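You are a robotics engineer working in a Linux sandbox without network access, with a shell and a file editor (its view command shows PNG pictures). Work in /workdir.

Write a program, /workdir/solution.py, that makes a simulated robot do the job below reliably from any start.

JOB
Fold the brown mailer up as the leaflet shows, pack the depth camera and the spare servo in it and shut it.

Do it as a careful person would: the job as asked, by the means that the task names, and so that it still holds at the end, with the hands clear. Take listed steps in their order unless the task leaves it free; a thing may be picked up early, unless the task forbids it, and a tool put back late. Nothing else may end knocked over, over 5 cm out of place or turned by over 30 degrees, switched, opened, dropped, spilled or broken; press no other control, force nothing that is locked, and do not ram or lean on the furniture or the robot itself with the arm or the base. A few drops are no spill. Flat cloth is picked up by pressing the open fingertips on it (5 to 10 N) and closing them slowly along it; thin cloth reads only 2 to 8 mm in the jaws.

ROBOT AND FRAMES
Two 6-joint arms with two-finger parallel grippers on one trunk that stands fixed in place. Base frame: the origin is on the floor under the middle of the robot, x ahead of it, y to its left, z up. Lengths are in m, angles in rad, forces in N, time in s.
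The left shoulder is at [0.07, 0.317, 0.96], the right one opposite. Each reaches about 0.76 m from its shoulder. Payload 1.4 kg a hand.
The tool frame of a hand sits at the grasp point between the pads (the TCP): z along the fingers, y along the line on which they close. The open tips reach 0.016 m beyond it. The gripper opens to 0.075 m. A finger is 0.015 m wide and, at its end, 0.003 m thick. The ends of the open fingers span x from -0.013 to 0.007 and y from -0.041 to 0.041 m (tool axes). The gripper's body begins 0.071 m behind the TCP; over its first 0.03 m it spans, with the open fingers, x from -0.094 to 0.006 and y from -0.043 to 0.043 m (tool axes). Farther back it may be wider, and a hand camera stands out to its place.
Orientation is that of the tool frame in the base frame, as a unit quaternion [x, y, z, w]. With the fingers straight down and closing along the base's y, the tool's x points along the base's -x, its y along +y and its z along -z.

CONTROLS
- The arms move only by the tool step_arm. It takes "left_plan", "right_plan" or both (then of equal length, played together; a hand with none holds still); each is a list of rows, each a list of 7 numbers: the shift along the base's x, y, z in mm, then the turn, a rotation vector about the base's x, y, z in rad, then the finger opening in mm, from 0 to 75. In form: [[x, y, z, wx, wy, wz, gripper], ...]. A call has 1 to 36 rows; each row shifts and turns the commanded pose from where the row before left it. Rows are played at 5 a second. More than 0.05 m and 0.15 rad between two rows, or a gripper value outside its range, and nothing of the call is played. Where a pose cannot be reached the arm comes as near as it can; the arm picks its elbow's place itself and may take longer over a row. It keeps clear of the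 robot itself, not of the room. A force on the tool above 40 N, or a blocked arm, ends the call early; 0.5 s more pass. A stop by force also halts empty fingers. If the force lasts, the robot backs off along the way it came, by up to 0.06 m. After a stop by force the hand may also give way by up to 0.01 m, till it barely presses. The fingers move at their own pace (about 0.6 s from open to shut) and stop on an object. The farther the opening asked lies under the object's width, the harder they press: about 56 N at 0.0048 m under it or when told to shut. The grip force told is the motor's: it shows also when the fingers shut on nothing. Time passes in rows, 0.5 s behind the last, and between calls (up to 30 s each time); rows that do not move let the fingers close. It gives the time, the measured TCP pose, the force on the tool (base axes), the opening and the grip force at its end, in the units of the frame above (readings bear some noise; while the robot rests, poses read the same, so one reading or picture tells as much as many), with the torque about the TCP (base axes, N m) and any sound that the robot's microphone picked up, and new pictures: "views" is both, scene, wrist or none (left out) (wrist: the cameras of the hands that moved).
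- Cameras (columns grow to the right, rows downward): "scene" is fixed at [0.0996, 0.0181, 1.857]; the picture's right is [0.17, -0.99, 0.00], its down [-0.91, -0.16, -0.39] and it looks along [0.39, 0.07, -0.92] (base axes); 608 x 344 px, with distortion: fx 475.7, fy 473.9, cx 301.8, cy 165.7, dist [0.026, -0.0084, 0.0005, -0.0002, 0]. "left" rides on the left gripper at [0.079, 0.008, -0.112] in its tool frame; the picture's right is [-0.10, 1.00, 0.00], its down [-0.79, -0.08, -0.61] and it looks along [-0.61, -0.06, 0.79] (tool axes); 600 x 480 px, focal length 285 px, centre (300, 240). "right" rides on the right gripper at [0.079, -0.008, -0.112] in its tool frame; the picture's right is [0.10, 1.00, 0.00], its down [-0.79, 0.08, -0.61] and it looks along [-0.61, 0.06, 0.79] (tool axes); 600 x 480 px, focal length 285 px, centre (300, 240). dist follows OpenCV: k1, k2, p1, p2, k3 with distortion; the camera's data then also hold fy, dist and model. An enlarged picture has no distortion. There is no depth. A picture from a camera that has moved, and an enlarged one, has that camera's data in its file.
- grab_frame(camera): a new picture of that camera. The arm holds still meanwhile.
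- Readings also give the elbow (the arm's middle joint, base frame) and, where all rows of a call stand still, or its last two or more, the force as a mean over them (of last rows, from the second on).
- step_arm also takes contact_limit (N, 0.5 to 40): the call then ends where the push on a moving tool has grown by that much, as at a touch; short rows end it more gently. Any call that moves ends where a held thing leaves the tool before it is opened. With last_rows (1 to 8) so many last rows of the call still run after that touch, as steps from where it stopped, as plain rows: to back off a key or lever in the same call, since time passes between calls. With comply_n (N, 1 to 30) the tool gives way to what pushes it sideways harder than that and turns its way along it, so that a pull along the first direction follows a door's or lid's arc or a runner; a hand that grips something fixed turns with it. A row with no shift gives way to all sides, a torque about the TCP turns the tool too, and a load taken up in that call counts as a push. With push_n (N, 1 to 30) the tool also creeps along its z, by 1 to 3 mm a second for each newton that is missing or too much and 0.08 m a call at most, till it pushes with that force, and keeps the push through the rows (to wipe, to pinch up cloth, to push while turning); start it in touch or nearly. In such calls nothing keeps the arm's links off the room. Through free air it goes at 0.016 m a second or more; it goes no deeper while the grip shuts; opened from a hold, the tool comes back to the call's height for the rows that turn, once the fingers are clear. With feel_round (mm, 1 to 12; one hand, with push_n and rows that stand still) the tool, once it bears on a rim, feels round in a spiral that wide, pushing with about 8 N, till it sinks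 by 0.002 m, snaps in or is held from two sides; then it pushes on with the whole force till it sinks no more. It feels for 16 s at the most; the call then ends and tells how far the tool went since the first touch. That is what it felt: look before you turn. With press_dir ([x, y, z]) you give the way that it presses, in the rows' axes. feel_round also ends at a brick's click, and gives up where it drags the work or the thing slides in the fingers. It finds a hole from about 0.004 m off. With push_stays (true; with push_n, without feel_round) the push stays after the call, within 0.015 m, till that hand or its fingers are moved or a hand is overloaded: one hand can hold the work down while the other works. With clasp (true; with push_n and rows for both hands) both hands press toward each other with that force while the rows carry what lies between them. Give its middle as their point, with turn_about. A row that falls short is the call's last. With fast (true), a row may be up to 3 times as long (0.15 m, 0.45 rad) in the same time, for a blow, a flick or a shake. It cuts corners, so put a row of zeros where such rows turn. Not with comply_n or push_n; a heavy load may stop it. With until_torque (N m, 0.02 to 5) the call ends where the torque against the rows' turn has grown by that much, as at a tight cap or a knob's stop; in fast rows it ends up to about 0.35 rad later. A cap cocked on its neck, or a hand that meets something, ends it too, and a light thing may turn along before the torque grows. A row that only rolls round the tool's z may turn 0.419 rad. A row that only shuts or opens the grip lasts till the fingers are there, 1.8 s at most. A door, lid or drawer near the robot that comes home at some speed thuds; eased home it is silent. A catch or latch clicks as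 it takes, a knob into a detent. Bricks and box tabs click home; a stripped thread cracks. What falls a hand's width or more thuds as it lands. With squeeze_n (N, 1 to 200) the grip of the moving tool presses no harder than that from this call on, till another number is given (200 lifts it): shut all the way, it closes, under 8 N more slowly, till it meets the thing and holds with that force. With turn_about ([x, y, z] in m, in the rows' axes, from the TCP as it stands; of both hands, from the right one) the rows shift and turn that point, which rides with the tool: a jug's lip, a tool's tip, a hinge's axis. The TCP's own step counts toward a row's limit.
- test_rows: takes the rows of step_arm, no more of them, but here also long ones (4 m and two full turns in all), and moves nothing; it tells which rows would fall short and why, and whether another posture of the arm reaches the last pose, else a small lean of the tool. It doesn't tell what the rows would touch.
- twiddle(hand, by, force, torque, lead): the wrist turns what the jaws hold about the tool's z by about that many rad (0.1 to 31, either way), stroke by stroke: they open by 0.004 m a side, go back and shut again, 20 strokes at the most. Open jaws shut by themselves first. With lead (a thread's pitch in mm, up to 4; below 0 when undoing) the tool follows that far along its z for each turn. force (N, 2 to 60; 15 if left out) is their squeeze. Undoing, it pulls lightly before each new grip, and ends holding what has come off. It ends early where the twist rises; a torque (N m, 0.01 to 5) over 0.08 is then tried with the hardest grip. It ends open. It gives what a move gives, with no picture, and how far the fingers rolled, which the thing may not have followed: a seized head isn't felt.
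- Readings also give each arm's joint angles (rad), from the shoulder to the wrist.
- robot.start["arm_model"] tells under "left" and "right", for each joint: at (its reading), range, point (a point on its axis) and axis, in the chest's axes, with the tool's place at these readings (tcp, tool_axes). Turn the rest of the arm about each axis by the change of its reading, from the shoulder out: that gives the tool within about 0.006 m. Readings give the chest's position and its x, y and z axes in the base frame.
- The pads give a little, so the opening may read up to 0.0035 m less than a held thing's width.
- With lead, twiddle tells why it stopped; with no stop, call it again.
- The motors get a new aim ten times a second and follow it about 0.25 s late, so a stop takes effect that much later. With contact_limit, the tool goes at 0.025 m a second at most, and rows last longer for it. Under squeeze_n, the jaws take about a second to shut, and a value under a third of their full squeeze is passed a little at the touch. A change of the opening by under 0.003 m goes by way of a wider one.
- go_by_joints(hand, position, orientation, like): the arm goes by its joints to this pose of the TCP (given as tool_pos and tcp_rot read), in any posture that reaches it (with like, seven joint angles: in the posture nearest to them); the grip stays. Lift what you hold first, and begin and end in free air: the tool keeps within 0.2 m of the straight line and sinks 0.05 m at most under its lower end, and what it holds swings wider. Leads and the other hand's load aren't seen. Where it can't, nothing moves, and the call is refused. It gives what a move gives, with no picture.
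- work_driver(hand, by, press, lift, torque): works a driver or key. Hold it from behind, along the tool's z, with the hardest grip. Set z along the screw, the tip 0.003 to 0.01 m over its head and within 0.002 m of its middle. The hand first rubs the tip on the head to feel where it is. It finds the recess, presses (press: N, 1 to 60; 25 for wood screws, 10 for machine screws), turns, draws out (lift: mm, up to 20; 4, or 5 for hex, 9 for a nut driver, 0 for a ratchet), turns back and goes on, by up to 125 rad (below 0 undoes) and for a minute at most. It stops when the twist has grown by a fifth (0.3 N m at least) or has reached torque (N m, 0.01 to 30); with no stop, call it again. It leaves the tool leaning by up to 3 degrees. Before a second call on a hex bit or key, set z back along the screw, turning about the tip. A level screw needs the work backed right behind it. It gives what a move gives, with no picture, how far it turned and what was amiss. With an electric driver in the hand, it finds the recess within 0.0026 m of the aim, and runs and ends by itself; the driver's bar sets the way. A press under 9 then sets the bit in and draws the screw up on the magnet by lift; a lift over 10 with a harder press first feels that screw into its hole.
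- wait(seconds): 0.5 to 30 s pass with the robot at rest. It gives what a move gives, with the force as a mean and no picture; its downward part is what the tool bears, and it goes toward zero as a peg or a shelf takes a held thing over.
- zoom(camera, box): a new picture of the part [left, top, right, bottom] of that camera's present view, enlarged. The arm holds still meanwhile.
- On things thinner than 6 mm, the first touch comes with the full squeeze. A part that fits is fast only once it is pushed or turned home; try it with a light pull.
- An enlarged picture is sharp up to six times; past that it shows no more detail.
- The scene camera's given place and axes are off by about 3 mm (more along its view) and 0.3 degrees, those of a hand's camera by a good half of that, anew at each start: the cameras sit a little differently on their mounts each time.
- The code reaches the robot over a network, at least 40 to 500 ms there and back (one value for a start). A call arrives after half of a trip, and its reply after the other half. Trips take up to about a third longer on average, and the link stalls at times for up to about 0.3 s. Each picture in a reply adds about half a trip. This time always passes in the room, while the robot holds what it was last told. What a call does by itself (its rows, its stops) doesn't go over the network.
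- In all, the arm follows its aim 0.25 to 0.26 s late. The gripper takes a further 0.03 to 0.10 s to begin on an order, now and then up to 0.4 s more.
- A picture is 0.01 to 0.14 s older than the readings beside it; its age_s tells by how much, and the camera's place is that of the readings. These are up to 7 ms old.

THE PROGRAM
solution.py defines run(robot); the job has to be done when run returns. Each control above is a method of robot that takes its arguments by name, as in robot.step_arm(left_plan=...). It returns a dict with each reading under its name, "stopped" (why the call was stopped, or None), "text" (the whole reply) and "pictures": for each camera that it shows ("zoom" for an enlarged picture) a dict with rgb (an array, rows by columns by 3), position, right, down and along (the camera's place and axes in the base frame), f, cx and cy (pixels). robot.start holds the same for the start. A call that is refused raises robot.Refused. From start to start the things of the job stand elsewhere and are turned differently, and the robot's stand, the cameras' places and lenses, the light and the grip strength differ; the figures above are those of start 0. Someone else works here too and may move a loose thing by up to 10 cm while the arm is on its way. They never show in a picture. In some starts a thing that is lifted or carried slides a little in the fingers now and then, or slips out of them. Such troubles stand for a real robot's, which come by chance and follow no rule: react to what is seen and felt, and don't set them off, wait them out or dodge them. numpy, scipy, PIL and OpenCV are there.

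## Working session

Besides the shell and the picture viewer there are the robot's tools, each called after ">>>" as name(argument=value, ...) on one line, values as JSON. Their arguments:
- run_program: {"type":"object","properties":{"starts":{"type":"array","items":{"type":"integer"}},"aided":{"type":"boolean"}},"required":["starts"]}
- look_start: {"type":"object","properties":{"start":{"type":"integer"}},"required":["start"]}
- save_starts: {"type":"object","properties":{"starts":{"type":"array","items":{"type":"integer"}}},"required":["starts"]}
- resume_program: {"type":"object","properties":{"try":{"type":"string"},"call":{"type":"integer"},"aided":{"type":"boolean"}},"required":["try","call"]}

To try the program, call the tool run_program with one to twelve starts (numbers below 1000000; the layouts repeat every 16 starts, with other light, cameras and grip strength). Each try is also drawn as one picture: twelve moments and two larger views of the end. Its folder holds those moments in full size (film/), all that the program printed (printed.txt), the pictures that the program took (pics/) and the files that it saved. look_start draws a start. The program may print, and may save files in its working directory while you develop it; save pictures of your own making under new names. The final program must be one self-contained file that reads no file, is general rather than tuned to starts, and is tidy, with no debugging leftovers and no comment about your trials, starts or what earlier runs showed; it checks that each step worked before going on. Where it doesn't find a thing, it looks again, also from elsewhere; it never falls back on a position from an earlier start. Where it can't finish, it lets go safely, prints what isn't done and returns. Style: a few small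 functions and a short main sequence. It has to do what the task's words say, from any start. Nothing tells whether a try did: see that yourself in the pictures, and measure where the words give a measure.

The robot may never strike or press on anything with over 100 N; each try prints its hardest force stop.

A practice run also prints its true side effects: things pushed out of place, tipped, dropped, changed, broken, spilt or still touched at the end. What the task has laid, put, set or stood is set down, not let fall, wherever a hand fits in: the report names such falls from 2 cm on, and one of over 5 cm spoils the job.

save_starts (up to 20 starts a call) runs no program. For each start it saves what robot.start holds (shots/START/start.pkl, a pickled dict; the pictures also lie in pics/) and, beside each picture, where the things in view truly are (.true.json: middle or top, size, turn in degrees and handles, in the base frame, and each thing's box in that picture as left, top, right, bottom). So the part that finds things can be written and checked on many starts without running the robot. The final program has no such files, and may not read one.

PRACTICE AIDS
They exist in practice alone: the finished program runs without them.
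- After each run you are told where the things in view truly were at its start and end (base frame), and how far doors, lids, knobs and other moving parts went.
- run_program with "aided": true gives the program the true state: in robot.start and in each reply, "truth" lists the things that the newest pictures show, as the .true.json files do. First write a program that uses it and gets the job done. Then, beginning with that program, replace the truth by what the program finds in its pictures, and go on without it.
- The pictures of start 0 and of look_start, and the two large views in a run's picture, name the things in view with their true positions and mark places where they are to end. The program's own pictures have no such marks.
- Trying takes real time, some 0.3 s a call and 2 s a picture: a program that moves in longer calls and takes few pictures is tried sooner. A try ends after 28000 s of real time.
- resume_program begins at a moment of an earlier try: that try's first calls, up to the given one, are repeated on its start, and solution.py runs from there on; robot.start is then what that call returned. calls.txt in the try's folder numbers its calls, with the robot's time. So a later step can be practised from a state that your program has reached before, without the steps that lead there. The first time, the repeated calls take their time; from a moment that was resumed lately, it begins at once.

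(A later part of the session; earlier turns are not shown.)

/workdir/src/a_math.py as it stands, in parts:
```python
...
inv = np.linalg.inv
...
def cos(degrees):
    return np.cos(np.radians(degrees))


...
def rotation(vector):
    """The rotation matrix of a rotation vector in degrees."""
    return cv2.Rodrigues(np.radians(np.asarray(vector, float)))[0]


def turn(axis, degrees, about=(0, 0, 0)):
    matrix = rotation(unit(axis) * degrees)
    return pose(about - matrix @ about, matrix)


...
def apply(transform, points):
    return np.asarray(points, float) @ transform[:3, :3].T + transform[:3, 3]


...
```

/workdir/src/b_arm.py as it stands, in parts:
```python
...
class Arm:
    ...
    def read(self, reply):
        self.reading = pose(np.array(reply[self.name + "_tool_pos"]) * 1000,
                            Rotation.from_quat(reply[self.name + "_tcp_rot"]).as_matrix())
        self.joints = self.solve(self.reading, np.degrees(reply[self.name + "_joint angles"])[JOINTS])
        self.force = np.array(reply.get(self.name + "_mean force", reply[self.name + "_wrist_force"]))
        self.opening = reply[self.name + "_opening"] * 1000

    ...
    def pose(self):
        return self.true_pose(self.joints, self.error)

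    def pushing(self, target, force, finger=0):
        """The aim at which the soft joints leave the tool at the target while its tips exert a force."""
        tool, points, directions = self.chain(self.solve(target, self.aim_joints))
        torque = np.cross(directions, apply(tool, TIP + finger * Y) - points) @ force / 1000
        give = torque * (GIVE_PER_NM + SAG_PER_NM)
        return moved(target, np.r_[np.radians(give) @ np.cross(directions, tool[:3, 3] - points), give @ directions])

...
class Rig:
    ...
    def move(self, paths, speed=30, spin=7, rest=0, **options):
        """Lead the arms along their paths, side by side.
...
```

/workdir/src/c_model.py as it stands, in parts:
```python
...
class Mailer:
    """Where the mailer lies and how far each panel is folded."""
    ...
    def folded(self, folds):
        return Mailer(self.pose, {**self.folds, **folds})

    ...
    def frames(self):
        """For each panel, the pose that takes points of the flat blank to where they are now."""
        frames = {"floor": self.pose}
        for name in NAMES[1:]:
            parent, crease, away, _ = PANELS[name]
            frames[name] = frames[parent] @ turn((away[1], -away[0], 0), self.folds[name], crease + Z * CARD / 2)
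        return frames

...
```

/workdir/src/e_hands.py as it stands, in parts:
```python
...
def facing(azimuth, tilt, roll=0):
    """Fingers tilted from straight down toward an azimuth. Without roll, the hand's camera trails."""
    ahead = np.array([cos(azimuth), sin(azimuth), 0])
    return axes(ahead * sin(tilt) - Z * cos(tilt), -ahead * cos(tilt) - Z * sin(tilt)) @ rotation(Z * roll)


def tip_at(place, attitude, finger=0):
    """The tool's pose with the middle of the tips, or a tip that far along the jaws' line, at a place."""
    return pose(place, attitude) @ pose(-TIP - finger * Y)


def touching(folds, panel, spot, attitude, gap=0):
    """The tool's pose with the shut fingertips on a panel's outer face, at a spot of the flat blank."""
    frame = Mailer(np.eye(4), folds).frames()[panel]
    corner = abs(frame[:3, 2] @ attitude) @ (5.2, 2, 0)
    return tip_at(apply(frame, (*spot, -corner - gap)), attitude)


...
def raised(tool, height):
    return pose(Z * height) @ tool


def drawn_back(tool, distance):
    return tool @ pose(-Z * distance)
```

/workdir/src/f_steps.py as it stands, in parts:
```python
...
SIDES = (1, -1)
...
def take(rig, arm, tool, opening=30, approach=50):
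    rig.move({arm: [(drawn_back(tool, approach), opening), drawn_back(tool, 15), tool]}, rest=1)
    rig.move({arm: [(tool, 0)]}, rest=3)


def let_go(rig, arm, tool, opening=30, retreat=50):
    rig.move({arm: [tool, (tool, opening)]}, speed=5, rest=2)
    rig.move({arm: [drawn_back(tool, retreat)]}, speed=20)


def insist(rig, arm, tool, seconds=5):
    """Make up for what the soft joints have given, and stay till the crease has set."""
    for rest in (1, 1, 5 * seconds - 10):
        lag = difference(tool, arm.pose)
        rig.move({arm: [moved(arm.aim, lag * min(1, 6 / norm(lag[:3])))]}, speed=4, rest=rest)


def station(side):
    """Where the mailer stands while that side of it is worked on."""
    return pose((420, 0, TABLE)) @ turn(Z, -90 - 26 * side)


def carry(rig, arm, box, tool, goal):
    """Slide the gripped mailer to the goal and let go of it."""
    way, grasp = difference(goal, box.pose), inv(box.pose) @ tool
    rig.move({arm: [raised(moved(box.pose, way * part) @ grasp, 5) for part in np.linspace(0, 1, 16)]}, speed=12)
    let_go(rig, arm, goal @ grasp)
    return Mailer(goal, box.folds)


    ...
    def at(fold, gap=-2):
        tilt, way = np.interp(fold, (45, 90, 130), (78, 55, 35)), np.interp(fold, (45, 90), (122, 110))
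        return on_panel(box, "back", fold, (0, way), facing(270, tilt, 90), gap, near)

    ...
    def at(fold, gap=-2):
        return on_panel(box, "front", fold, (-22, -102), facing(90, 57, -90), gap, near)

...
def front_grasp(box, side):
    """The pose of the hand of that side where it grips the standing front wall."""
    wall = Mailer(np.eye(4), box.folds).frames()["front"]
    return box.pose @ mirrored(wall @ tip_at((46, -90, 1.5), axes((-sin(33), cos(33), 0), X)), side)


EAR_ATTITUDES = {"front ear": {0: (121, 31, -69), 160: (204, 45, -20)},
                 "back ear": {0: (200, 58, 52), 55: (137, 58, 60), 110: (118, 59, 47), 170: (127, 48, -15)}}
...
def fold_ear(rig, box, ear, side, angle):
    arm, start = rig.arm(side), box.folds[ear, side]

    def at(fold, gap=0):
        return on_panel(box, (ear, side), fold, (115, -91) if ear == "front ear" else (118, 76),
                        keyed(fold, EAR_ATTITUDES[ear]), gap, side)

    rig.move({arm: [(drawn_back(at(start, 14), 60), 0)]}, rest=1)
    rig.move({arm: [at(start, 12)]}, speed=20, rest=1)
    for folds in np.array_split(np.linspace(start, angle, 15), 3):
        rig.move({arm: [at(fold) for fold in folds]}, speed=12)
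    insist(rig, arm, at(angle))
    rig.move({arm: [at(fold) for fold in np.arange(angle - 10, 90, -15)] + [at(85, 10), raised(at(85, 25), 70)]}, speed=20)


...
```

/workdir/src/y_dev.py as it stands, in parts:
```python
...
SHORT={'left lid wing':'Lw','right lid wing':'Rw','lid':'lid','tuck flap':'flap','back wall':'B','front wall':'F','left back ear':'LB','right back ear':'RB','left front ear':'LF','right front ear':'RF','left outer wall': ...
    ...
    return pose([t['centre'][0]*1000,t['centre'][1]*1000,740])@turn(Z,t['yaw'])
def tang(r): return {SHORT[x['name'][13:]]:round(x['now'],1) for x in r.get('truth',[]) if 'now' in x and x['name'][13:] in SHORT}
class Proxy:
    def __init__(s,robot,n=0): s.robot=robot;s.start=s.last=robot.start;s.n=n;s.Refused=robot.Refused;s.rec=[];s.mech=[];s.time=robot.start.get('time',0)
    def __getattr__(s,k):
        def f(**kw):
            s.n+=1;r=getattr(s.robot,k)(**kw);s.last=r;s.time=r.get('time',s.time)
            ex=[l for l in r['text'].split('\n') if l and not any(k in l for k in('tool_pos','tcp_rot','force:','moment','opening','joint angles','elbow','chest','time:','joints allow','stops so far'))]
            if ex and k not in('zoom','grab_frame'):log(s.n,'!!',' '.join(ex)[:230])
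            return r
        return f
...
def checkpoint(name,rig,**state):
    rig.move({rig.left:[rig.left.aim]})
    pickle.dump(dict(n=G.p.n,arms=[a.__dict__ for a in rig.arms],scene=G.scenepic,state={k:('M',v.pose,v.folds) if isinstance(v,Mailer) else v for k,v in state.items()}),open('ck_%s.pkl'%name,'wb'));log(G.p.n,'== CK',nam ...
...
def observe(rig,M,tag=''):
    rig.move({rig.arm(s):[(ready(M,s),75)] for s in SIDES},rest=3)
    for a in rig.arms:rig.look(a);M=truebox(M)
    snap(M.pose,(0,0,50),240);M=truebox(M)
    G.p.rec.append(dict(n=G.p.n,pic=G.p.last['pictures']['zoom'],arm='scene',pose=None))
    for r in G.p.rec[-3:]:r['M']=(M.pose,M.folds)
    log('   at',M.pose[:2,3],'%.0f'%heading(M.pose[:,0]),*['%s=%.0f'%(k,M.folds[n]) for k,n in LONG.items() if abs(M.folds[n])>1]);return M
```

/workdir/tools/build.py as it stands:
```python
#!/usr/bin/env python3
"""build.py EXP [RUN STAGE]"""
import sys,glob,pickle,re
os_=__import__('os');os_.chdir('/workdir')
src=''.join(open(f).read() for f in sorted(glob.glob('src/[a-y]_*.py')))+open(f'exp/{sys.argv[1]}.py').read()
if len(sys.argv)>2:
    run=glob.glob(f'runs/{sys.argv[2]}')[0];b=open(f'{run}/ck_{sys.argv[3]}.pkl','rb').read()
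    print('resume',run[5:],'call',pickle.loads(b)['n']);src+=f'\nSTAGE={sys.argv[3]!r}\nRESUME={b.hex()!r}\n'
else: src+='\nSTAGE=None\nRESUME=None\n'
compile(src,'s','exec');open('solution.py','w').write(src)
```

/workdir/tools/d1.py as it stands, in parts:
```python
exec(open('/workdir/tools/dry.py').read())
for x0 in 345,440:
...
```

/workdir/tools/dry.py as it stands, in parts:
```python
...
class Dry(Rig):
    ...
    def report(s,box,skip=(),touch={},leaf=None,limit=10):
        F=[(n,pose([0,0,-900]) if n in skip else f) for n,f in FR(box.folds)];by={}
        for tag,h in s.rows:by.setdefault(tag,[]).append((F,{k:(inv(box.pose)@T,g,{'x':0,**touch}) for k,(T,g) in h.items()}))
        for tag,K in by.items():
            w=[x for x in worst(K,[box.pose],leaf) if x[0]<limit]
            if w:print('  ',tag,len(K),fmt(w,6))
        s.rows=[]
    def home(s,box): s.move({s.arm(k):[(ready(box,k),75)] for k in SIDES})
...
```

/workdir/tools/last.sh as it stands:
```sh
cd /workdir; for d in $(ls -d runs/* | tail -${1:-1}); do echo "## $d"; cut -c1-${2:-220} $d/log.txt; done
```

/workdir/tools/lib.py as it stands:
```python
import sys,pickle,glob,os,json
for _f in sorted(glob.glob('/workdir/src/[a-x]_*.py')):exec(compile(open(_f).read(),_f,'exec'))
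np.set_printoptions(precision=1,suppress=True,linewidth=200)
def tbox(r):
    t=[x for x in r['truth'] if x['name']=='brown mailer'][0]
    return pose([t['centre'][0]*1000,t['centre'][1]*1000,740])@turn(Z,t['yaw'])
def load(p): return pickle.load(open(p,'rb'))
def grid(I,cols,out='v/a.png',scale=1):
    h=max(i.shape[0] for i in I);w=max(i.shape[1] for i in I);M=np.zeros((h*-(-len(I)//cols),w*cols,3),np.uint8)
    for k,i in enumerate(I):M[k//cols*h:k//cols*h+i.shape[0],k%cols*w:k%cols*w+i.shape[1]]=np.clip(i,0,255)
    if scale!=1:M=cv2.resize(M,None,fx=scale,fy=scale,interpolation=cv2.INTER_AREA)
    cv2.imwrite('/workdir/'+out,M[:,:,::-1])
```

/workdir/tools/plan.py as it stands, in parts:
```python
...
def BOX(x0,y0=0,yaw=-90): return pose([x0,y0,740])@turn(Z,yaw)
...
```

>>> resume_program(try="029_start11", call=147, aided=true)

```text
start 11: the program ran to its end; ended at 391 s after 58 calls; force stops 0; side effects: none; picture: runs/033_start11/film.png
truly, at the start (base frame, m): brown mailer middle [0.416, -0.017, 0.741], turned -96.0 degrees; depth camera middle [0.358, -0.314, 0.749], turned -64.0 degrees; brown mailer inside top [0.42, -0.017, 0.743], turned -96.0 degrees; spare servo middle [0.383, 0.296, 0.75], turned 124.0 degrees; brown mailer left front ear middle [0.347, 0.094, 0.741], turned to -0.0 degrees (shut 90.0, open 0.0); brown mailer left outer wall middle [0.429, 0.097, 0.741], turned to -0.0 degrees (shut 90.0, open 0.0); brown mailer front wall middle [0.335, -0.008, 0.741], turned to 0.0 degrees (shut 90.0, open 0.0); brown mailer left wall top middle [0.432, 0.13, 0.741], turned to -0.0 degrees (shut 90.0, open 0.0); brown mailer left inner wall middle [0.436, 0.163, 0.741], turned to -0.0 degrees (shut 90.0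, open 0.0); brown mailer right front ear middle [0.325, -0.11, 0.741], turned to -0.0 degrees (shut 90.0, open 0.0); brown mailer left back ear middle [0.508, 0.076, 0.741], turned to 0.0 degrees (shut 90.0, open 0.0); brown mailer right outer wall middle [0.404, -0.13, 0.741], turned to -0.0 degrees (shut 90.0, open 0.0); brown mailer right wall top middle [0.4, -0.164, 0.741], turned to -0.0 degrees (shut 90.0, open 0.0); brown mailer back wall middle [0.498, -0.026, 0.741], turned to -0.0 degrees (shut 90.0, open 0.0); brown mailer right inner wall middle [0.397, -0.196, 0.741], turned to -0.0 degrees (shut 90.0, open 0.0); brown mailer right back ear middle [0.485, -0.127, 0.741], turned to 0.0 degrees (shut 90.0, open 0.0)
truly, at the end (base frame, m): brown mailer middle [0.419, 0.0, 0.741], turned -115.0 degrees; depth camera middle [0.358, -0.314, 0.749], turned -64.0 degrees; brown mailer inside top [0.423, -0.001, 0.743], turned -115.0 degrees; spare servo middle [0.392, 0.273, 0.75], turned 124.0 degrees; brown mailer right lid wing middle [0.467, -0.127, 0.843], turned to 0.4 degrees (shut 90.0, open 0.0); brown mailer right inner wall middle [0.342, -0.163, 0.742], turned to -0.0 degrees (shut 90.0, open 0.0); brown mailer right wall top middle [0.356, -0.133, 0.742], turned to -0.0 degrees (shut 90.0, open 0.0); brown mailer right back ear middle [0.424, -0.09, 0.777], turned to 91.6 degrees (shut 90.0, open 0.0); brown mailer left front ear middle [0.421, 0.085, 0.774], turned to 98.4 degrees (shut 90.0, open 0.0); brown mailer right outer wall middle [0.371, -0.103, 0.742], turned to 0.1 degrees (shut 90.0, open 0.0); brown mailer right front ear middle [0.355, -0.055, 0.774], turned to 96.4 degrees (shut 90.0, open 0.0); brown mailer left inner wall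 middle [0.497, 0.164, 0.743], turned to -0.0 degrees (shut 90.0, open 0.0); brown mailer left wall top middle [0.483, 0.134, 0.742], turned to 0.0 degrees (shut 90.0, open 0.0); brown mailer tuck flap middle [0.529, -0.051, 0.914], turned to 17.4 degrees (shut 90.0, open 0.0); brown mailer left outer wall middle [0.468, 0.103, 0.742], turned to 0.6 degrees (shut 90.0, open 0.0); brown mailer lid middle [0.508, -0.041, 0.842], turned to 0.6 degrees (shut 90.0, open 0.0)
truly, parts that move: brown mailer left front ear turns from 90 (shut) to 0 (open) degrees: -0 at the start, -1 to 169.7 on the way, 98.4 at the end; brown mailer left outer wall turns from 90 (shut) to 0 (open) degrees: -0 at the start, -0 to 1 on the way, 0.6 at the end; brown mailer front wall turns from 90 (shut) to 0 (open) degrees: 0 at the start, 0 to 80.3 on the way, 79.3 at the end; brown mailer left wall top turns from 90 (shut) to 0 (open) degrees: -0 at the start, -0 to -0 on the way, 0 at the end; brown mailer left inner wall turns from 90 (shut) to 0 (open) degrees: -0 at the start, -0 to -0 on the way, -0 at the end; brown mailer right front ear turns from 90 (shut) to 0 (open) degrees: -0 at the start, -1 to 165.1 on the way, 96.4 at the end; brown mailer left back ear turns from 90 (shut) to 0 (open) degrees: 0 at the start, -0.8 to 156.8 on the way, 90.7 at the end; brown mailer right outer wall turns from 90 (shut) to 0 (open) degrees: -0 at the start, -0 to 0.5 on the way, 0.1 at the end
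```

```bash
cd /workdir && tools/last.sh 1 160 | grep -v "take\|let_go"
```

```text
## runs/033_start11
150 fold_ear l(-49 -59 38)F(-0 -5 14)g2.6
151 fold_ear r(166 93 54)
152 fold_ear r(114 74 26)
153 fold_ear r(113 23 21) B=84 RB=39
154 fold_ear r(63 14 33) B=69 RB=107
155 fold_ear r(40 44 30) B=63 RB=157
156 insist r(41 46 27) RB=159
157 insist r(42 45 27)
158 insist r(45 43 25) RB=157
159 fold_ear r(109 21 104) RB=92
160 fold_ear r(128 -106 88)
161 fold_ear r(116 -75 39)
162 fold_ear r(119 -41 38) RF=26
163 fold_ear r(86 -24 42) RF=88
164 fold_ear r(44 -38 47) RF=154
165 insist r(48 -44 42) RF=164
166 insist r(49 -45 42) RF=165
167 insist r(48 -45 42)
168 fold_ear r(108 -27 118) RF=96
169 carry l(-49 -59 43)g2.6 d(-1 -8 51) tilt1
172 observe r(176 -149 170) l(-232 41 171) flap=18
175 snap
   at [421.  -2.] -65 flap=18 B=82 F=80 RF=96
176 == CK ears1 t=331
179 fold_ear r(46 -59 39)F(-0 -1 17)g2.6
180 fold_ear l(-170 91 54)
181 fold_ear l(-119 73 25)
182 fold_ear l(-116 21 21) B=84 LB=36
183 fold_ear l(-67 11 32) B=70 F=79 LB=104
184 fold_ear l(-44 44 29) B=62 LB=156
185 insist l(-44 43 28) LB=157
186 insist l(-45 42 26)
187 insist l(-46 42 25) LB=155
188 fold_ear l(-111 20 106) B=64 LB=91
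189 fold_ear l(-127 -109 87)
190 fold_ear l(-117 -79 38)
191 fold_ear l(-120 -43 38) LF=26
192 fold_ear l(-87 -25 42) LF=85
193 fold_ear l(-47 -38 44) LF=152
194 insist l(-46 -45 43) LF=163
195 insist l(-48 -47 43) LF=165
196 insist l(-50 -50 41) LF=170
197 fold_ear l(-112 -29 116) LF=98
198 carry r(45 -60 44)g2.6 d(-0 -7 -48) tilt1
201 observe r(227 42 171) l(-179 -147 170)
204 snap
   at [419.   0.] -115 flap=17 B=82 F=80 LF=98 RB=92 RF=96
205 == CK ears-1 t=391
end t=391
```

```bash
cd /workdir && cat > /tmp/a.py <<'EOF'
exec(open('/workdir/tools/lib.py').read())
M=[m for m in load('runs/033_start11/mech.pkl') if m['arm']=='right']
for p,m in zip(M,M[1:24]):print(m['n'],(m['qc']-p['qc']).round().astype(int),m['q']-m['qc'])
EOF
python3 /tmp/a.py
```

```text
152 [  8   3   4 -20   1  14] [ 0.1 -0.5  0.5 -0.3 -0.3 -0.3]
153 [ 19 -10  48 -81  52  77] [-0.1 -0.1 -0.1  2.6 -1.3 -1.9]
154 [23 -3 -9 19 41 17] [ 0.1  0.2  0.  -1.8 -1.8 -0.9]
155 [ -3   1 -22  28 -13 -66] [ 0.2 -0.2  0.  -0.4  0.6  1.4]
156 [ 0  0  0  0 -1 -1] [ 0.2 -0.1 -0.1 -0.6  0.4  0.3]
157 [0 0 0 0 0 1] [ 0.2  0.1 -0.4 -0.3  0.1 -0.6]
158 [0 0 0 0 0 1] [ 0.2  0.1 -0.2  0.1 -0.1 -0.7]
159 [ -6 -27  32 -18  -1  59] [ 0.3  0.4 -0.3 -1.   0.4  0.5]
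160 [ 31   6 -30  64   6 -78] [ 0.  -0.1  0.  -0.5 -0.7  0.7]
161 [ -5  11   1 -14  -2  -6] [ 0.1 -0.1 -0.2  1.   0.5  0.7]
162 [-11  -7  11 -19 -13 -20] [ 0.3  0.5 -0.3  3.   0.9  1.4]
163 [-12   2  -1  -6 -25 -16] [ 0.2 -0.2  0.2  1.7  1.8  1.2]
164 [ -5   7 -11  12 -22 -12] [ 0.4 -0.6  0.4 -2.   2.2  1.1]
165 [ 0  1  0  2 -2 -1] [ 0.3 -0.4  0.2 -1.1  1.7  0.5]
166 [0 0 0 0 0 0] [ 0.2 -0.3  0.1 -0.6  1.5  0.1]
167 [ 0  0  0 -1  0  0] [ 0.2 -0.2 -0.2 -0.1  1.2 -0.4]
168 [  7 -27  12   7  31  15] [ 0.3  0.3 -0.2 -1.4  0.3 -0. ]
172 [-25  10 -33  55  -5  -5] [ 0.2 -0.4  0.4 -0.6  0.2  0.6]
177 [ 12  22   7 -34 -23 -33] [ 0.1 -0.1 -0.5  0.8  0.2 -0.5]
178 [0 0 0 0 0 0] [ 0.3 -0.1 -0.3  0.3  0.2  0.1]
179 [0 1 1 1 2 0] [ 0.1 -0.8 -0.4 -1.  -1.5 -0.3]
198 [ 20  -9  14 -30  30  68] [ 0.1 -0.2  0.2  0.2 -1.1 -1.3]
199 [ 0  1  0 -1  0  0] [ 0.1  0.  -0.4  1.2 -0.2 -0.4]
```

```bash
cd /workdir && python3 - <<'EOF'
s=open('src/f_steps.py').read()
s=s.replace('''        rig.move({arm: [at(fold) for fold in folds]}, speed=12)
    insist(rig, arm''','''        rig.move({arm: [at(fold) for fold in folds]}, speed=8, spin=2)
    insist(rig, arm''').replace('else (118, 76)','else (116, 76)').replace('raised(at(85, 25), 70)]}, speed=20','raised(at(85, 25), 70)]}, speed=20, spin=4')
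open('src/f_steps.py','w').write(s)
EOF
python3 tools/build.py e8 029_start11 S
```

```text
resume 029_start11 call 147
```

>>> resume_program(try="029_start11", call=147, aided=true)

```text
start 11: the program ran to its end; ended at 428 s after 60 calls; force stops 0; side effects: none; picture: runs/034_start11/film.png
truly, at the start (base frame, m): brown mailer middle [0.416, -0.017, 0.741], turned -96.0 degrees; depth camera middle [0.358, -0.314, 0.749], turned -64.0 degrees; brown mailer inside top [0.42, -0.017, 0.743], turned -96.0 degrees; spare servo middle [0.383, 0.296, 0.75], turned 124.0 degrees; brown mailer left front ear middle [0.347, 0.094, 0.741], turned to -0.0 degrees (shut 90.0, open 0.0); brown mailer left outer wall middle [0.429, 0.097, 0.741], turned to -0.0 degrees (shut 90.0, open 0.0); brown mailer front wall middle [0.335, -0.008, 0.741], turned to 0.0 degrees (shut 90.0, open 0.0); brown mailer left wall top middle [0.432, 0.13, 0.741], turned to -0.0 degrees (shut 90.0, open 0.0); brown mailer left inner wall middle [0.436, 0.163, 0.741], turned to -0.0 degrees (shut 90.0, open 0.0); brown mailer right front ear middle [0.325, -0.11, 0.741], turned to -0.0 degrees (shut 90.0, open 0.0); brown mailer left back ear middle [0.508, 0.076, 0.741], turned to 0.0 degrees (shut 90.0, open 0.0); brown mailer right outer wall middle [0.404, -0.13, 0.741], turned to -0.0 degrees (shut 90.0, open 0.0); brown mailer right wall top middle [0.4, -0.164, 0.741], turned to -0.0 degrees (shut 90.0, open 0.0); brown mailer back wall middle [0.498, -0.026, 0.741], turned to -0.0 degrees (shut 90.0, open 0.0); brown mailer right inner wall middle [0.397, -0.196, 0.741], turned to -0.0 degrees (shut 90.0, open 0.0); brown mailer right back ear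 middle [0.485, -0.127, 0.741], turned to 0.0 degrees (shut 90.0, open 0.0)
truly, at the end (base frame, m): brown mailer middle [0.417, 0.0, 0.741], turned -115.0 degrees; depth camera middle [0.358, -0.314, 0.749], turned -64.0 degrees; brown mailer inside top [0.421, -0.002, 0.743], turned -115.0 degrees; spare servo middle [0.392, 0.273, 0.75], turned 124.0 degrees; brown mailer right lid wing middle [0.46, -0.124, 0.845], turned to 0.4 degrees (shut 90.0, open 0.0); brown mailer right inner wall middle [0.34, -0.164, 0.742], turned to -0.0 degrees (shut 90.0, open 0.0); brown mailer right wall top middle [0.354, -0.134, 0.742], turned to -0.0 degrees (shut 90.0, open 0.0); brown mailer right back ear middle [0.421, -0.088, 0.777], turned to 95.2 degrees (shut 90.0, open 0.0); brown mailer left front ear middle [0.419, 0.085, 0.774], turned to 96.4 degrees (shut 90.0, open 0.0); brown mailer right outer wall middle [0.369, -0.103, 0.742], turned to 0.3 degrees (shut 90.0, open 0.0); brown mailer right front ear middle [0.353, -0.055, 0.774], turned to 97.1 degrees (shut 90.0, open 0.0); brown mailer left inner wall middle [0.494, 0.164, 0.743], turned to -0.0 degrees (shut 90.0, open 0.0); brown mailer left wall top middle [0.48, 0.134, 0.742], turned to 0.0 degrees (shut 90.0, open 0.0); brown mailer tuck flap middle [0.518, -0.047, 0.918], turned to 17.4 degrees (shut 90.0, open 0.0); brown mailer left outer wall middle [0.465, 0.103, 0.742], turned to 0.7 degrees (shut 90.0, open 0.0); brown mailer lid middle [0.5, -0.039, 0.845], turned to 0.5 degrees (shut 90.0, open 0.0)
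truly, parts that move: brown mailer left front ear turns from 90 (shut) to 0 (open) degrees: -0 at the start, -1 to 164.4 on the way, 96.4 at the end; brown mailer left outer wall turns from 90 (shut) to 0 (open) degrees: -0 at the start, -0 to 0.8 on the way, 0.7 at the end; brown mailer front wall turns from 90 (shut) to 0 (open) degrees: 0 at the start, 0 to 80.6 on the way, 79.7 at the end; brown mailer left wall top turns from 90 (shut) to 0 (open) degrees: -0 at the start, -0 to -0 on the way, 0 at the end; brown mailer left inner wall turns from 90 (shut) to 0 (open) degrees: -0 at the start, -0 to -0 on the way, -0 at the end; brown mailer right front ear turns from 90 (shut) to 0 (open) degrees: -0 at the start, -1 to 166.5 on the way, 97.1 at the end; brown mailer left back ear turns from 90 (shut) to 0 (open) degrees: 0 at the start, -0.8 to 162 on the way, 96 at the end; brown mailer right outer wall turns from 90 (shut) to 0 (open) degrees: -0 at the start, -0 to 0.8 on the way, 0.3 at the end
```

```bash
cd /workdir && tools/last.sh 1 160 | grep  "B=\|CK\|!!"
```

```text
148 take l(-47 -59 41)g30.4 B=82 F=80
153 fold_ear r(110 34 24) tilt1 B=84 RB=41
154 fold_ear r(68 20 31) B=79 RB=108
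156 fold_ear r(44 45 29) B=68 RB=161
160 fold_ear r(109 24 106) RB=95
   at [422.  -2.] -65 flap=18 B=82 F=80 RF=97
177 == CK ears1 t=349
183 fold_ear l(-112 32 24) B=83 LB=40
184 fold_ear l(-72 19 30) B=78 LB=103
186 fold_ear l(-44 46 28) B=68 LB=161
190 fold_ear l(-108 26 106) LB=96
   at [417.   0.] -115 flap=17 B=82 F=80 LF=96 RB=95 RF=97
207 == CK ears-1 t=428
```

```bash
cd /workdir && cat > /tmp/a.py <<'EOF'
exec(open('/workdir/tools/lib.py').read())
for r in load('runs/034_start11/rec.pkl'):
    if 'truth' in r:
        B=tbox(r);print(r['n'],[(x['name'][13:],x['now'],apply(inv(B),np.array(x['centre'])*1000).round().tolist()) for x in r['truth'] if 'now' in x and any(k in x['name'] for k in('lid','back wall','flap'))])
print([x for x in r0['truth'] if 'now' in x][0] if (r0:=load('runs/034_start11/rec.pkl')[0]) else 0)
R=load('runs/034_start11/rec.pkl');grid([r['pic']['rgb'] for r in R if r['arm']!='scene'],2,scale=.7)
EOF
python3 /tmp/a.py
```

```text
174 [('left lid wing', 0.2, [-94.0, 91.0, 105.0]), ('tuck flap', 17.5, [-1.0, 110.0, 179.0]), ('lid', 0.6, [-1.0, 91.0, 105.0])]
175 [('left lid wing', 0.2, [-94.0, 91.0, 105.0]), ('tuck flap', 17.5, [-1.0, 110.0, 179.0]), ('lid', 0.6, [-1.0, 91.0, 105.0])]
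204 [('right lid wing', 0.4, [94.0, 91.0, 105.0]), ('tuck flap', 17.4, [-0.0, 111.0, 178.0]), ('lid', 0.5, [0.0, 92.0, 105.0])]
205 [('right lid wing', 0.4, [94.0, 91.0, 105.0]), ('tuck flap', 17.4, [-0.0, 111.0, 178.0]), ('lid', 0.5, [0.0, 92.0, 105.0])]
{'name': 'brown mailer left lid wing', 'centre': [0.465, 0.122, 0.845], 'handles': [[0.459, 0.143, 0.855]], 'moves': 'turns', 'axis': [0.32, 0.15, 0.94], 'pivot': [0.473, 0.102, 0.844], 'now': 0.2, 'shut_open': [90.0, 0.0]}
```

View /workdir/v/a.png

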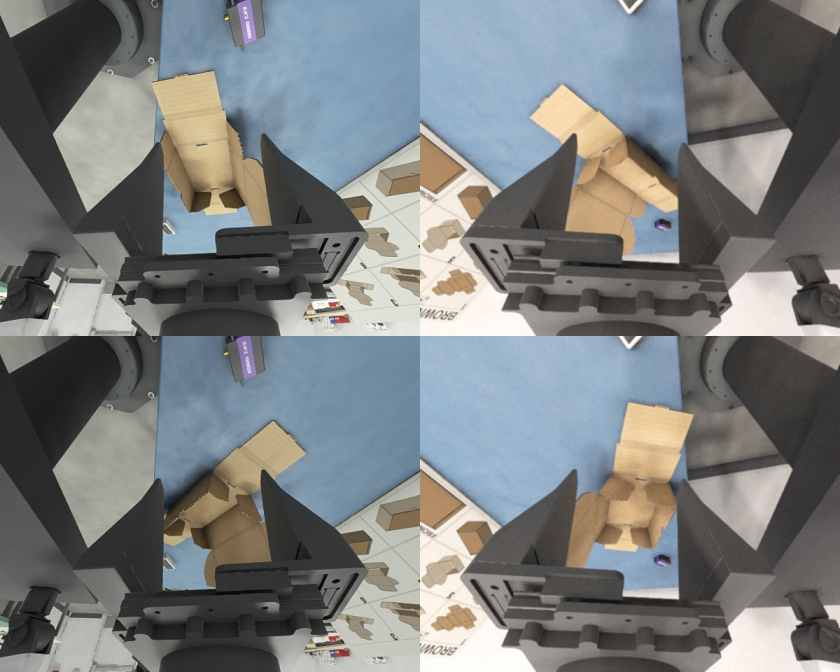

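```bash
cd /workdir && cat >> src/f_steps.py <<'EOF'


def right_back_wall(rig, box, side):
    """Push the back wall upright from behind."""
    def at(fold):
        return box.place(touching({"back": fold}, "lid", (62, 160), facing(215, 58, 70)), side)

    rig.move({rig.arm(side): [(drawn_back(at(62), 100), 0), at(62)]}, rest=1)
    rig.move({rig.arm(side): [at(93)]}, speed=12, rest=2)
    rig.move({rig.arm(side): [at(72), drawn_back(at(72), 100)]}, rest=1)


def fold_side(rig, box, side):
    holder, arm = rig.arm(-side), rig.arm(side)
    grasp, upright = front_grasp(box, -side), front_grasp(box.folded({"front": 88}), -side)

    def attitude(tilt):
        return rotation(Y * tilt) @ facing(90, 32)

    def at(rise, roll, spot, tilt, opening=0):
        folds = {("outer", 1): rise, ("top", 1): 0.53 * roll, ("inner", 1): 0.47 * roll}
        place = apply(Mailer(np.eye(4), folds).frames()["inner", 1], (spot, 0, -2))
        if opening is None:
            opening = (86 - place[0]) / cos(tilt)
        return box.place(tip_at(place, attitude(tilt), opening / 2), side), opening

    beside, under = [box.place(tip_at((x, 0, 10), attitude(57)), side) for x in (235, 198)]
    rig.move({arm: [(raised(beside, 50), 0), beside]})
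    take(rig, holder, grasp)
    rig.move({holder: [raised(upright, 32)]}, speed=10, rest=1)
    rig.move({arm: [under]}, speed=15)
    rig.move({arm: [at(15, 3, 196, 57)], holder: [upright, holder.pushing(upright, -8 * Z)]}, speed=6)
    for rises in ((25, 35, 45), (55, 65, 75), (82, 90)):
        rig.move({arm: [at(rise, rise / 4, 195, 57) for rise in rises]}, speed=12, spin=2)
    rig.move({arm: [at(90, 35, 195, 50, 0), at(90, 50, 195, 42, 0)]}, speed=8, spin=2)
    rig.move({arm: [at(90, 60, 195, 35, 70)]}, speed=5, spin=2)
    rig.move({arm: [at(90, 75, 195, 32, 70), at(90, 90, 195, 30, None)]}, speed=6, spin=2)
    for rolls in ((105, 120), (135, 150), (165, 180)):
        rig.move({arm: [at(90, roll, 205 - roll / 9, (180 - roll) / 3, None) for roll in rolls]}, speed=6, spin=3)
    rig.move({arm: [(arm.aim, 6)]}, rest=10)
    let_go(rig, arm, arm.aim, 30, 70)
    return carry(rig, holder, box, upright, station(-side))
EOF
python3 - <<'EOF'
s=open('src/y_dev.py').read()
s=s.replace("def tang(r): return {SHORT[x['name'][13:]]:round(x['now'],1) for x in r.get('truth',[]) if 'now' in x and x['name'][13:] in SHORT}","""def tang(r):
    T={SHORT[x['name'][13:]]:x for x in r.get('truth',[]) if 'now' in x and x['name'][13:] in SHORT};A={k:round(x['now'],1) for k,x in T.items()}
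    if any(x['name']=='brown mailer' for x in r.get('truth',[])):
        B=tbox(r)
        for w,ks,sg in(('B',('LB','RB'),1),('F',('LF','RF'),-1)):
            for k in ks:
                if w not in A and k in T:a=np.array(T[k]['axis'])@B[:3,:3];a*=np.sign(a[2]+.01*sg*a[1]);A[w]=round(np.degrees(np.arctan2(a[2],sg*a[1])),1)
        if 'B' not in A and 'lid' in T:p=apply(inv(B),np.array(T['lid']['pivot'])*1000);A['B']=round(np.degrees(np.arctan2(p[2]-1.5,p[1]-51.5)),1)
    return A""")
open('src/y_dev.py','w').write(s)
EOF
cat > exp/e9.py <<'EOF'
def experiment(rig,stage,M=None):
    if stage=='ears-1':
        right_back_wall(rig,M,1);M=observe(rig,M);checkpoint('up',rig,M=M);stage='up'
    for s in SIDES:M=observe(rig,fold_side(rig,M,s));checkpoint('side%d'%s,rig,M=M)
EOF
cat > tools/d2.py <<'EOF'
exec(open('/workdir/tools/dry.py').read())
E={(e,s):96 for e in EAR_ATTITUDES for s in SIDES}
b=Mailer(station(1),{'front':81,'back':69,'flap':17,**E});r=Dry(b)
right_back_wall(r,b,1);r.home(b);r.report(b,leaf=145,limit=13,touch={'lid':30})
b=b.folded({'back':83});fold_side(r,b,1);r.rows=[x for x in r.rows if x[0][:4] in('fold',)];r.report(b,skip=[(k,1) for k in('outer','top','inner')],touch={'front':70},leaf=145,limit=13)
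EOF
python3 tools/d2.py; grep -n "def right_back\|def fold_side" src/f_steps.py; python3 tools/build.py e9 034_start11 ears-1
```

```text
   right_back_wall:162 15 Rleaf@12=-36 Rj4@9=-17 Rreach@9=-9 R(wing,1)@13=10
   right_back_wall:163 7 Rleaf@0=-36 R(wing,1)@1=-3 Rlid@2=-2 Rflap@3=-1
   right_back_wall:164 7 Rleaf@0=-36 Rj4@5=-8 R(wing,1)@1=-3 Rlid@0=-2 Rreach@5=-1 Rflap@0=-1
   home:21 10 Rj4@0=-2 Rleaf@0=0 Rreach@0=5
   fold_side:182 19 Rnear@16=-52 Rbody@18=-34 Rj4@18=-31 Rbase@16=-22 Rtable@18=9
   fold_side:184 5 Rbody@0=-34 Rj4@0=-31 Rbase@0=-22 Rnear@0=-22 Rtable@0=9
   fold_side:185 3 Rbody@2=-38 Rj4@0=-31 Rnear@0=-18 Rbase@0=-18 Rtable@0=9
   fold_side:186 7 Rbody@0=-34 Rj4@0=-27 Rnear@5=-21 Rbase@0=-6 L(frontear,-1)@5=12 Rtable@0=12
   fold_side:188 16 Rnear@2=-28 Rj4@0=-16 Rbody@0=-8 Rbase@0=-1 L(frontear,-1)@0=12
   fold_side:189 8 L(frontear,-1)@0=12
   fold_side:190 7 L(frontear,-1)@0=12
   fold_side:191 4 L(frontear,-1)@0=12
   fold_side:193 12 R(frontear,1)@11=-1 R(backear,1)@11=4 L(frontear,-1)@0=12
   fold_side:194 11 R(frontear,1)@0=-3 R(backear,1)@0=3 L(frontear,-1)@0=12
157:def right_back_wall(rig, box, side):
167:def fold_side(rig, box, side):
resume 034_start11 call 207
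```

```bash
cd /workdir && python3 - <<'EOF'
s=open('src/f_steps.py').read()
s=s.replace('''touching({"back": fold}, "lid", (62, 160), facing(215, 58, 70))''','''touching({"back": fold}, ("wing", 1), (105, 165), facing(198, 55, 65))''').replace('at(62), 100','at(62), 50').replace('at(72), 100','at(72), 70')
s=s.replace('''rotation(Y * tilt) @ facing(90, 32)''','''rotation(Y * tilt) @ facing(90, lean)''').replace('def attitude(tilt)','def attitude(tilt, lean)').replace('attitude(tilt), opening','attitude(tilt, min(32, rise / 2.5)), opening').replace('attitude(57))','attitude(57, 0))')
open('src/f_steps.py','w').write(s)
EOF
cat > tools/d2.py <<'EOF'
exec(open('/workdir/tools/dry.py').read())
E={(e,s):96 for e in EAR_ATTITUDES for s in SIDES}
b=Mailer(station(1),{'front':81,'back':69,'flap':17,**E});r=Dry(b)
right_back_wall(r,b,1);r.home(b);r.report(b,leaf=145,limit=13,skip=['lid','flap',('wing',1)])
for B in BOX(420,0,-90),BOX(420,0,-78),BOX(420,0,-64):
  print();b=Mailer(B,b.folds).folded({'back':83});r=Dry(b);fold_side(r,b,1);r.rows=[x for x in r.rows if x[0][:4] in('fold',)];r.report(b,skip=[(k,1) for k in('outer','top','inner')]+list(E),touch={'front':70},leaf=145,limit=15)
EOF
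python3 tools/d2.py
```

```text
   right_back_wall:162 13 Rleaf@11=-15
   right_back_wall:163 8 Rleaf@0=-5
   right_back_wall:164 6 Rleaf@1=4

   fold_side:182 14 Rleaf@11=-0
   fold_side:184 5 Rleaf@0=-0
   fold_side:185 3 Rleaf@0=2
   fold_side:186 7 Rleaf@0=11

   fold_side:182 13 Rleaf@7=-36 Rj4@10=-4 Rreach@12=-1
   fold_side:184 5 Rleaf@0=-36 Rreach@0=-1 Rj4@0=0
   fold_side:185 3 Rleaf@0=-36 Rreach@0=2 Rj4@0=5
   fold_side:186 7 Rleaf@0=-36 Rreach@0=11
   fold_side:188 16 Rleaf@0=-36

   fold_side:182 12 Rreach@11=-46 Rleaf@6=-36 Rj4@9=-24
   fold_side:184 5 Rreach@0=-46 Rleaf@0=-36 Rj4@0=-19
   fold_side:185 3 Rreach@0=-43 Rleaf@0=-36 Rj4@0=-18
   fold_side:186 7 Rleaf@0=-36 Rreach@0=-34 Rj4@0=-15
   fold_side:188 16 Rleaf@0=-36 Rreach@0=-17 Rj4@0=-10
```

```bash
cd /workdir && sed -i 's/return carry(rig, holder, box, upright, station(-side))/return carry(rig, holder, box, upright, station(-0.2 * side))/' src/f_steps.py && cat > exp/e9.py <<'EOF'
def experiment(rig,stage,M=None):
    if stage=='ears-1':
        g=front_grasp(M,-1);take(rig,rig.left,g)
        right_back_wall(rig,M,1);M=carry(rig,rig.left,M,g,station(.2));M=observe(rig,M);checkpoint('up',rig,M=M);stage='up'
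    for s in SIDES:M=observe(rig,fold_side(rig,M,s));checkpoint('side%d'%s,rig,M=M)
EOF
python3 tools/build.py e9 034_start11 ears-1
```

```text
resume 034_start11 call 207
```

>>> resume_program(try="034_start11", call=207, aided=true)

```text
start 11: the program ran to its end; ended at 544 s after 65 calls; force stops 0; side effects: none; picture: runs/035_start11/film.png
truly, at the start (base frame, m): brown mailer middle [0.416, -0.017, 0.741], turned -96.0 degrees; depth camera middle [0.358, -0.314, 0.749], turned -64.0 degrees; brown mailer inside top [0.42, -0.017, 0.743], turned -96.0 degrees; spare servo middle [0.383, 0.296, 0.75], turned 124.0 degrees; brown mailer left front ear middle [0.347, 0.094, 0.741], turned to -0.0 degrees (shut 90.0, open 0.0); brown mailer left outer wall middle [0.429, 0.097, 0.741], turned to -0.0 degrees (shut 90.0, open 0.0); brown mailer front wall middle [0.335, -0.008, 0.741], turned to 0.0 degrees (shut 90.0, open 0.0); brown mailer left wall top middle [0.432, 0.13, 0.741], turned to -0.0 degrees (shut 90.0, open 0.0); brown mailer left inner wall middle [0.436, 0.163, 0.741], turned to -0.0 degrees (shut 90.0, open 0.0); brown mailer right front ear middle [0.325, -0.11, 0.741], turned to -0.0 degrees (shut 90.0, open 0.0); brown mailer left back ear middle [0.508, 0.076, 0.741], turned to 0.0 degrees (shut 90.0, open 0.0); brown mailer right outer wall middle [0.404, -0.13, 0.741], turned to -0.0 degrees (shut 90.0, open 0.0); brown mailer right wall top middle [0.4, -0.164, 0.741], turned to -0.0 degrees (shut 90.0, open 0.0); brown mailer back wall middle [0.498, -0.026, 0.741], turned to -0.0 degrees (shut 90.0, open 0.0); brown mailer right inner wall middle [0.397, -0.196, 0.741], turned to -0.0 degrees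 (shut 90.0, open 0.0); brown mailer right back ear middle [0.485, -0.127, 0.741], turned to 0.0 degrees (shut 90.0, open 0.0)
truly, at the end (base frame, m): brown mailer middle [0.438, 0.003, 0.741], turned -89.0 degrees; depth camera middle [0.357, -0.311, 0.749], turned -64.0 degrees; spare servo middle [0.394, 0.238, 0.75], turned 128.0 degrees; brown mailer right wall top middle [0.439, -0.119, 0.792], turned to 36.4 degrees (shut 90.0, open 0.0); brown mailer left wall top middle [0.437, 0.124, 0.793], turned to 34.0 degrees (shut 90.0, open 0.0); brown mailer right inner wall middle [0.439, -0.093, 0.809], turned to 65.7 degrees (shut 90.0, open 0.0); brown mailer left inner wall middle [0.437, 0.098, 0.81], turned to 66.9 degrees (shut 90.0, open 0.0); brown mailer right front ear middle [0.403, -0.078, 0.775], turned to 89.9 degrees (shut 90.0, open 0.0); brown mailer left front ear middle [0.401, 0.082, 0.775], turned to 89.3 degrees (shut 90.0, open 0.0); brown mailer left lid wing middle [0.514, 0.098, 0.85], turned to 0.2 degrees (shut 90.0, open 0.0); brown mailer right outer wall middle [0.439, -0.1, 0.765], turned to 51.0 degrees (shut 90.0, open 0.0); brown mailer left outer wall middle [0.437, 0.105, 0.766], turned to 51.8 degrees (shut 90.0, open 0.0); brown mailer right lid wing middle [0.516, -0.091, 0.85], turned to 1.3 degrees (shut 90.0, open 0.0); brown mailer right back ear middle [0.475, -0.078, 0.775], turned to 87.8 degrees (shut 90.0, open 0.0); brown mailer left back ear middle [0.474, 0.084, 0.775], turned to 87.8 degrees (shut 90.0, open 0.0); brown mailer front wall middle [0.38, 0.002, 0.771], turned to 76.5 degrees (shut 90.0, open 0.0)
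truly, parts that move: brown mailer left front ear turns from 90 (shut) to 0 (open) degrees: -0 at the start, -1 to 164.4 on the way, 89.3 at the end; brown mailer left outer wall turns from 90 (shut) to 0 (open) degrees: -0 at the start, -0 to 92.8 on the way, 51.8 at the end; brown mailer front wall turns from 90 (shut) to 0 (open) degrees: 0 at the start, 0 to 88.4 on the way, 76.5 at the end; brown mailer left wall top turns from 90 (shut) to 0 (open) degrees: -0 at the start, -0 to 69 on the way, 34 at the end; brown mailer left inner wall turns from 90 (shut) to 0 (open) degrees: -0 at the start, -0 to 121.4 on the way, 66.9 at the end; brown mailer right front ear turns from 90 (shut) to 0 (open) degrees: -0 at the start, -1 to 166.5 on the way, 89.9 at the end; brown mailer left back ear turns from 90 (shut) to 0 (open) degrees: 0 at the start, -0.8 to 162 on the way, 87.8 at the end; brown mailer right outer wall turns from 90 (shut) to 0 (open) degrees: -0 at the start, -0 to 90.6 on the way, 51 at the end
```

```bash
cd /workdir && tools/last.sh 1 160 | grep -v "take"
```

```text
## runs/035_start11
210 right_ba r(104 110 99) flap=17
211 right_ba r(105 53 113) B=92 Rw=2
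212 right_ba r(159 113 143) B=84
213 carry l(-47 -58 42)g2.6 d(2 0 19) B=80
214 let_go l(-48 -57 40)g29.6
215 let_go l(-74 -58 80)g29.6
216 observe r(227 -37 169) l(-219 -79 169)
219 snap
   at [417.  -2.] -96 flap=17 B=79 F=80 LB=96 LF=96 Rw=2 RB=95 RF=97
220 == CK up t=451
221 fold_sid r(236 -5 10)
224 fold_sid l(-48 -51 73)g2.6 d(2 2 1) tilt18 B=78 F=68
225 fold_sid r(204 -10 6) d(-6 -1 1) tilt17 F=70 Ro=1
226 fold_sid r(198 -4 25) l(-47 -55 38)F(-3 -1 18)g2.6 d(1 -2 -1) F=88 Ri=6 Ro=9 Rt=7
227 fold_sid r(162 -5 81) Ri=8 Ro=39 Rt=9
228 fold_sid r(103 -7 105) Ri=6 Ro=75 Rt=7
229 fold_sid r(73 -5 107) Ro=91 Rt=8
230 fold_sid r(49 -2 101) Ri=13 Rt=32
231 fold_sid r(69 1 80)g70.0 Rt=39
232 fold_sid r(58 0 61)g60.0 Rt=65
233 fold_sid r(60 3 46)g48.6 RB=98 Ri=36 Rt=72
234 fold_sid r(68 3 35)g31.6 RB=95 Ri=75 Rt=67
235 fold_sid r(76 3 32)g13.3 RB=90 RF=89 Ri=107 Rt=65
236 fold_sid r(78 3 31)g8.4 Ri=120 Rt=60
237 let_go r(77 2 31)g30.5 Ri=108 Ro=89 Rt=53
238 let_go r(77 -37 86)g30.4 RB=88 Ri=66 Ro=52 Rt=36
239 carry l(-47 -54 44)g2.6 d(1 2 10) tilt2 B=77 F=86
240 let_go l(-46 -54 41)g29.6 F=81
241 let_go l(-73 -52 80)g29.6
242 observe r(219 -77 170) l(-229 -43 168)
245 snap
   at [420.  -1.] -86 flap=17 B=77 F=81 LB=96 LF=96 Rw=1 RB=88 RF=90 Ro=51 Rt=36 Ri=66
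246 == CK side1 t=498
247 fold_sid l(-234 -3 15)
250 fold_sid r(47 -51 72)g2.6 tilt17 F=70
251 fold_sid l(-212 -3 15)F(-7 3 2) d(15 -5 -1) tilt13 F=76 Lo=3 Lt=1
252 fold_sid l(-198 -16 25)F(-4 4 -4) r(47 -60 39)F(3 -7 17)g2.8 d(-11 21 1) tilt1 F=81 Li=6 Lo=9 Lt=6
253 fold_sid l(-161 -21 82) tilt1 B=75 Li=8 Lo=39 Lt=9
254 fold_sid l(-103 -22 106) Li=6 Lo=75 Lt=7
255 fold_sid l(-72 -21 108) Lo=91
256 fold_sid l(-48 -17 102) LB=101 LF=108 Li=13 Lo=93 Lt=27
257 fold_sid l(-69 -13 82)g70.4 Lt=34
258 fold_sid l(-58 -13 63)g59.3 LF=106 Lt=60
259 fold_sid l(-60 -12 47)g48.6 LB=104 Li=35 Lt=69
260 fold_sid l(-67 -10 37)g31.1 LB=99 LF=101 Li=78 Lt=63
261 fold_sid l(-76 -10 34)g12.8 LB=91 LF=90 Li=111 Lo=90 Lt=60
262 fold_sid l(-78 -9 34)g9.0 B=77 Li=121 Lt=56
263 let_go l(-76 -11 32)g30.0 LB=89 Li=109 Lt=48
264 let_go l(-78 -51 87)g30.0 LB=88 Li=67 Lo=52 Lt=34
265 carry r(46 -58 46)g2.6 d(-8 -7 -8) tilt3
266 let_go r(40 -74 41)g29.6 d(4 7 4) F=78
267 let_go r(67 -77 80)g29.6 F=76
268 observe r(224 -83 168) l(-225 -73 170)
271 snap
   at [438.   3.] -89 flap=17 B=77 F=77 LB=88 LF=89 Lo=52 Lt=34 Li=67 Rw=1 RB=88 RF=90 Ro=51 Rt=36 Ri=66
272 == CK side-1 t=544
end t=544
```

```bash
cd /workdir && python3 - <<'EOF'
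s=open('src/f_steps.py').read()
s=s[:s.index('def fold_side')]+'''def fold_side(rig, box, side):
    holder, arm = rig.arm(-side), rig.arm(side)
    grasp, upright = front_grasp(box, -side), front_grasp(box.folded({"front": 88}), -side)
    lifted = raised(turn(box.pose[:3, 1], -7 * side, grasp[:3, 3]) @ grasp, 22)

    def at(outer, top, inner, spot, tilt, opening=None):
        folds = {("outer", 1): outer, ("top", 1): top, ("inner", 1): inner}
        place = apply(Mailer(np.eye(4), folds).frames()["inner", 1], (spot, 0, -1))
        if opening is None:
            opening = (85.5 - place[0]) / cos(tilt)
        attitude = rotation(Y * tilt) @ facing(90, min(32, outer / 2.5))
        return box.place(tip_at(place, attitude, opening / 2), side), opening

    beside, under = [raised(at(0, 0, 0, spot, 57, 0)[0], 7) for spot in (232, 196)]
    rig.move({arm: [(raised(beside, 50), 0), raised(beside, 10)]})
    take(rig, holder, grasp)
    rig.move({holder: [lifted], arm: [beside]}, speed=10, spin=3, rest=1)
    rig.move({arm: [under]}, speed=15)
    rig.move({arm: [at(12, 7, 6, 196, 57, 0)], holder: [upright, holder.pushing(upright, -8 * Z)]}, speed=6)
    rig.move({arm: [at(outer, 9, 8, 195, 57, 0) for outer in range(20, 91, 10)]}, speed=12, spin=2)
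    rig.move({arm: [at(90, 28, 12, 185, 45, 0), at(90, 43, 12, 178, 35, 55)]}, speed=8, spin=2)
    for key in ((63, 12, 172, 30), (88, 12, 170, 25), (110, 15, 170, 18)):
        rig.move({arm: [at(90, *key)]}, speed=5, spin=2)
    rig.move({arm: [arm.aim]}, rest=20)
    for key in ((100, 45, 180, 11), (88, 75, 190, 5), (85, 88, 194, 2), (90, 90, 197, 0)):
        rig.move({arm: [at(90, *key)]}, speed=6, spin=3)
    rig.move({arm: [(arm.aim, 7)]}, rest=5, squeeze_n=15)
    rig.move({arm: [raised(arm.aim, -6)]}, rest=5, squeeze_n=15)
    let_go(rig, arm, raised(arm.aim, 6), 30, 80)
    rig.move({arm: [arm.aim]}, squeeze_n=200)
    return carry(rig, holder, box, upright, station(-0.2 * side))
'''
open('src/f_steps.py','w').write(s)
EOF
python3 tools/build.py e9 035_start11 up
```

```text
resume 035_start11 call 220
```

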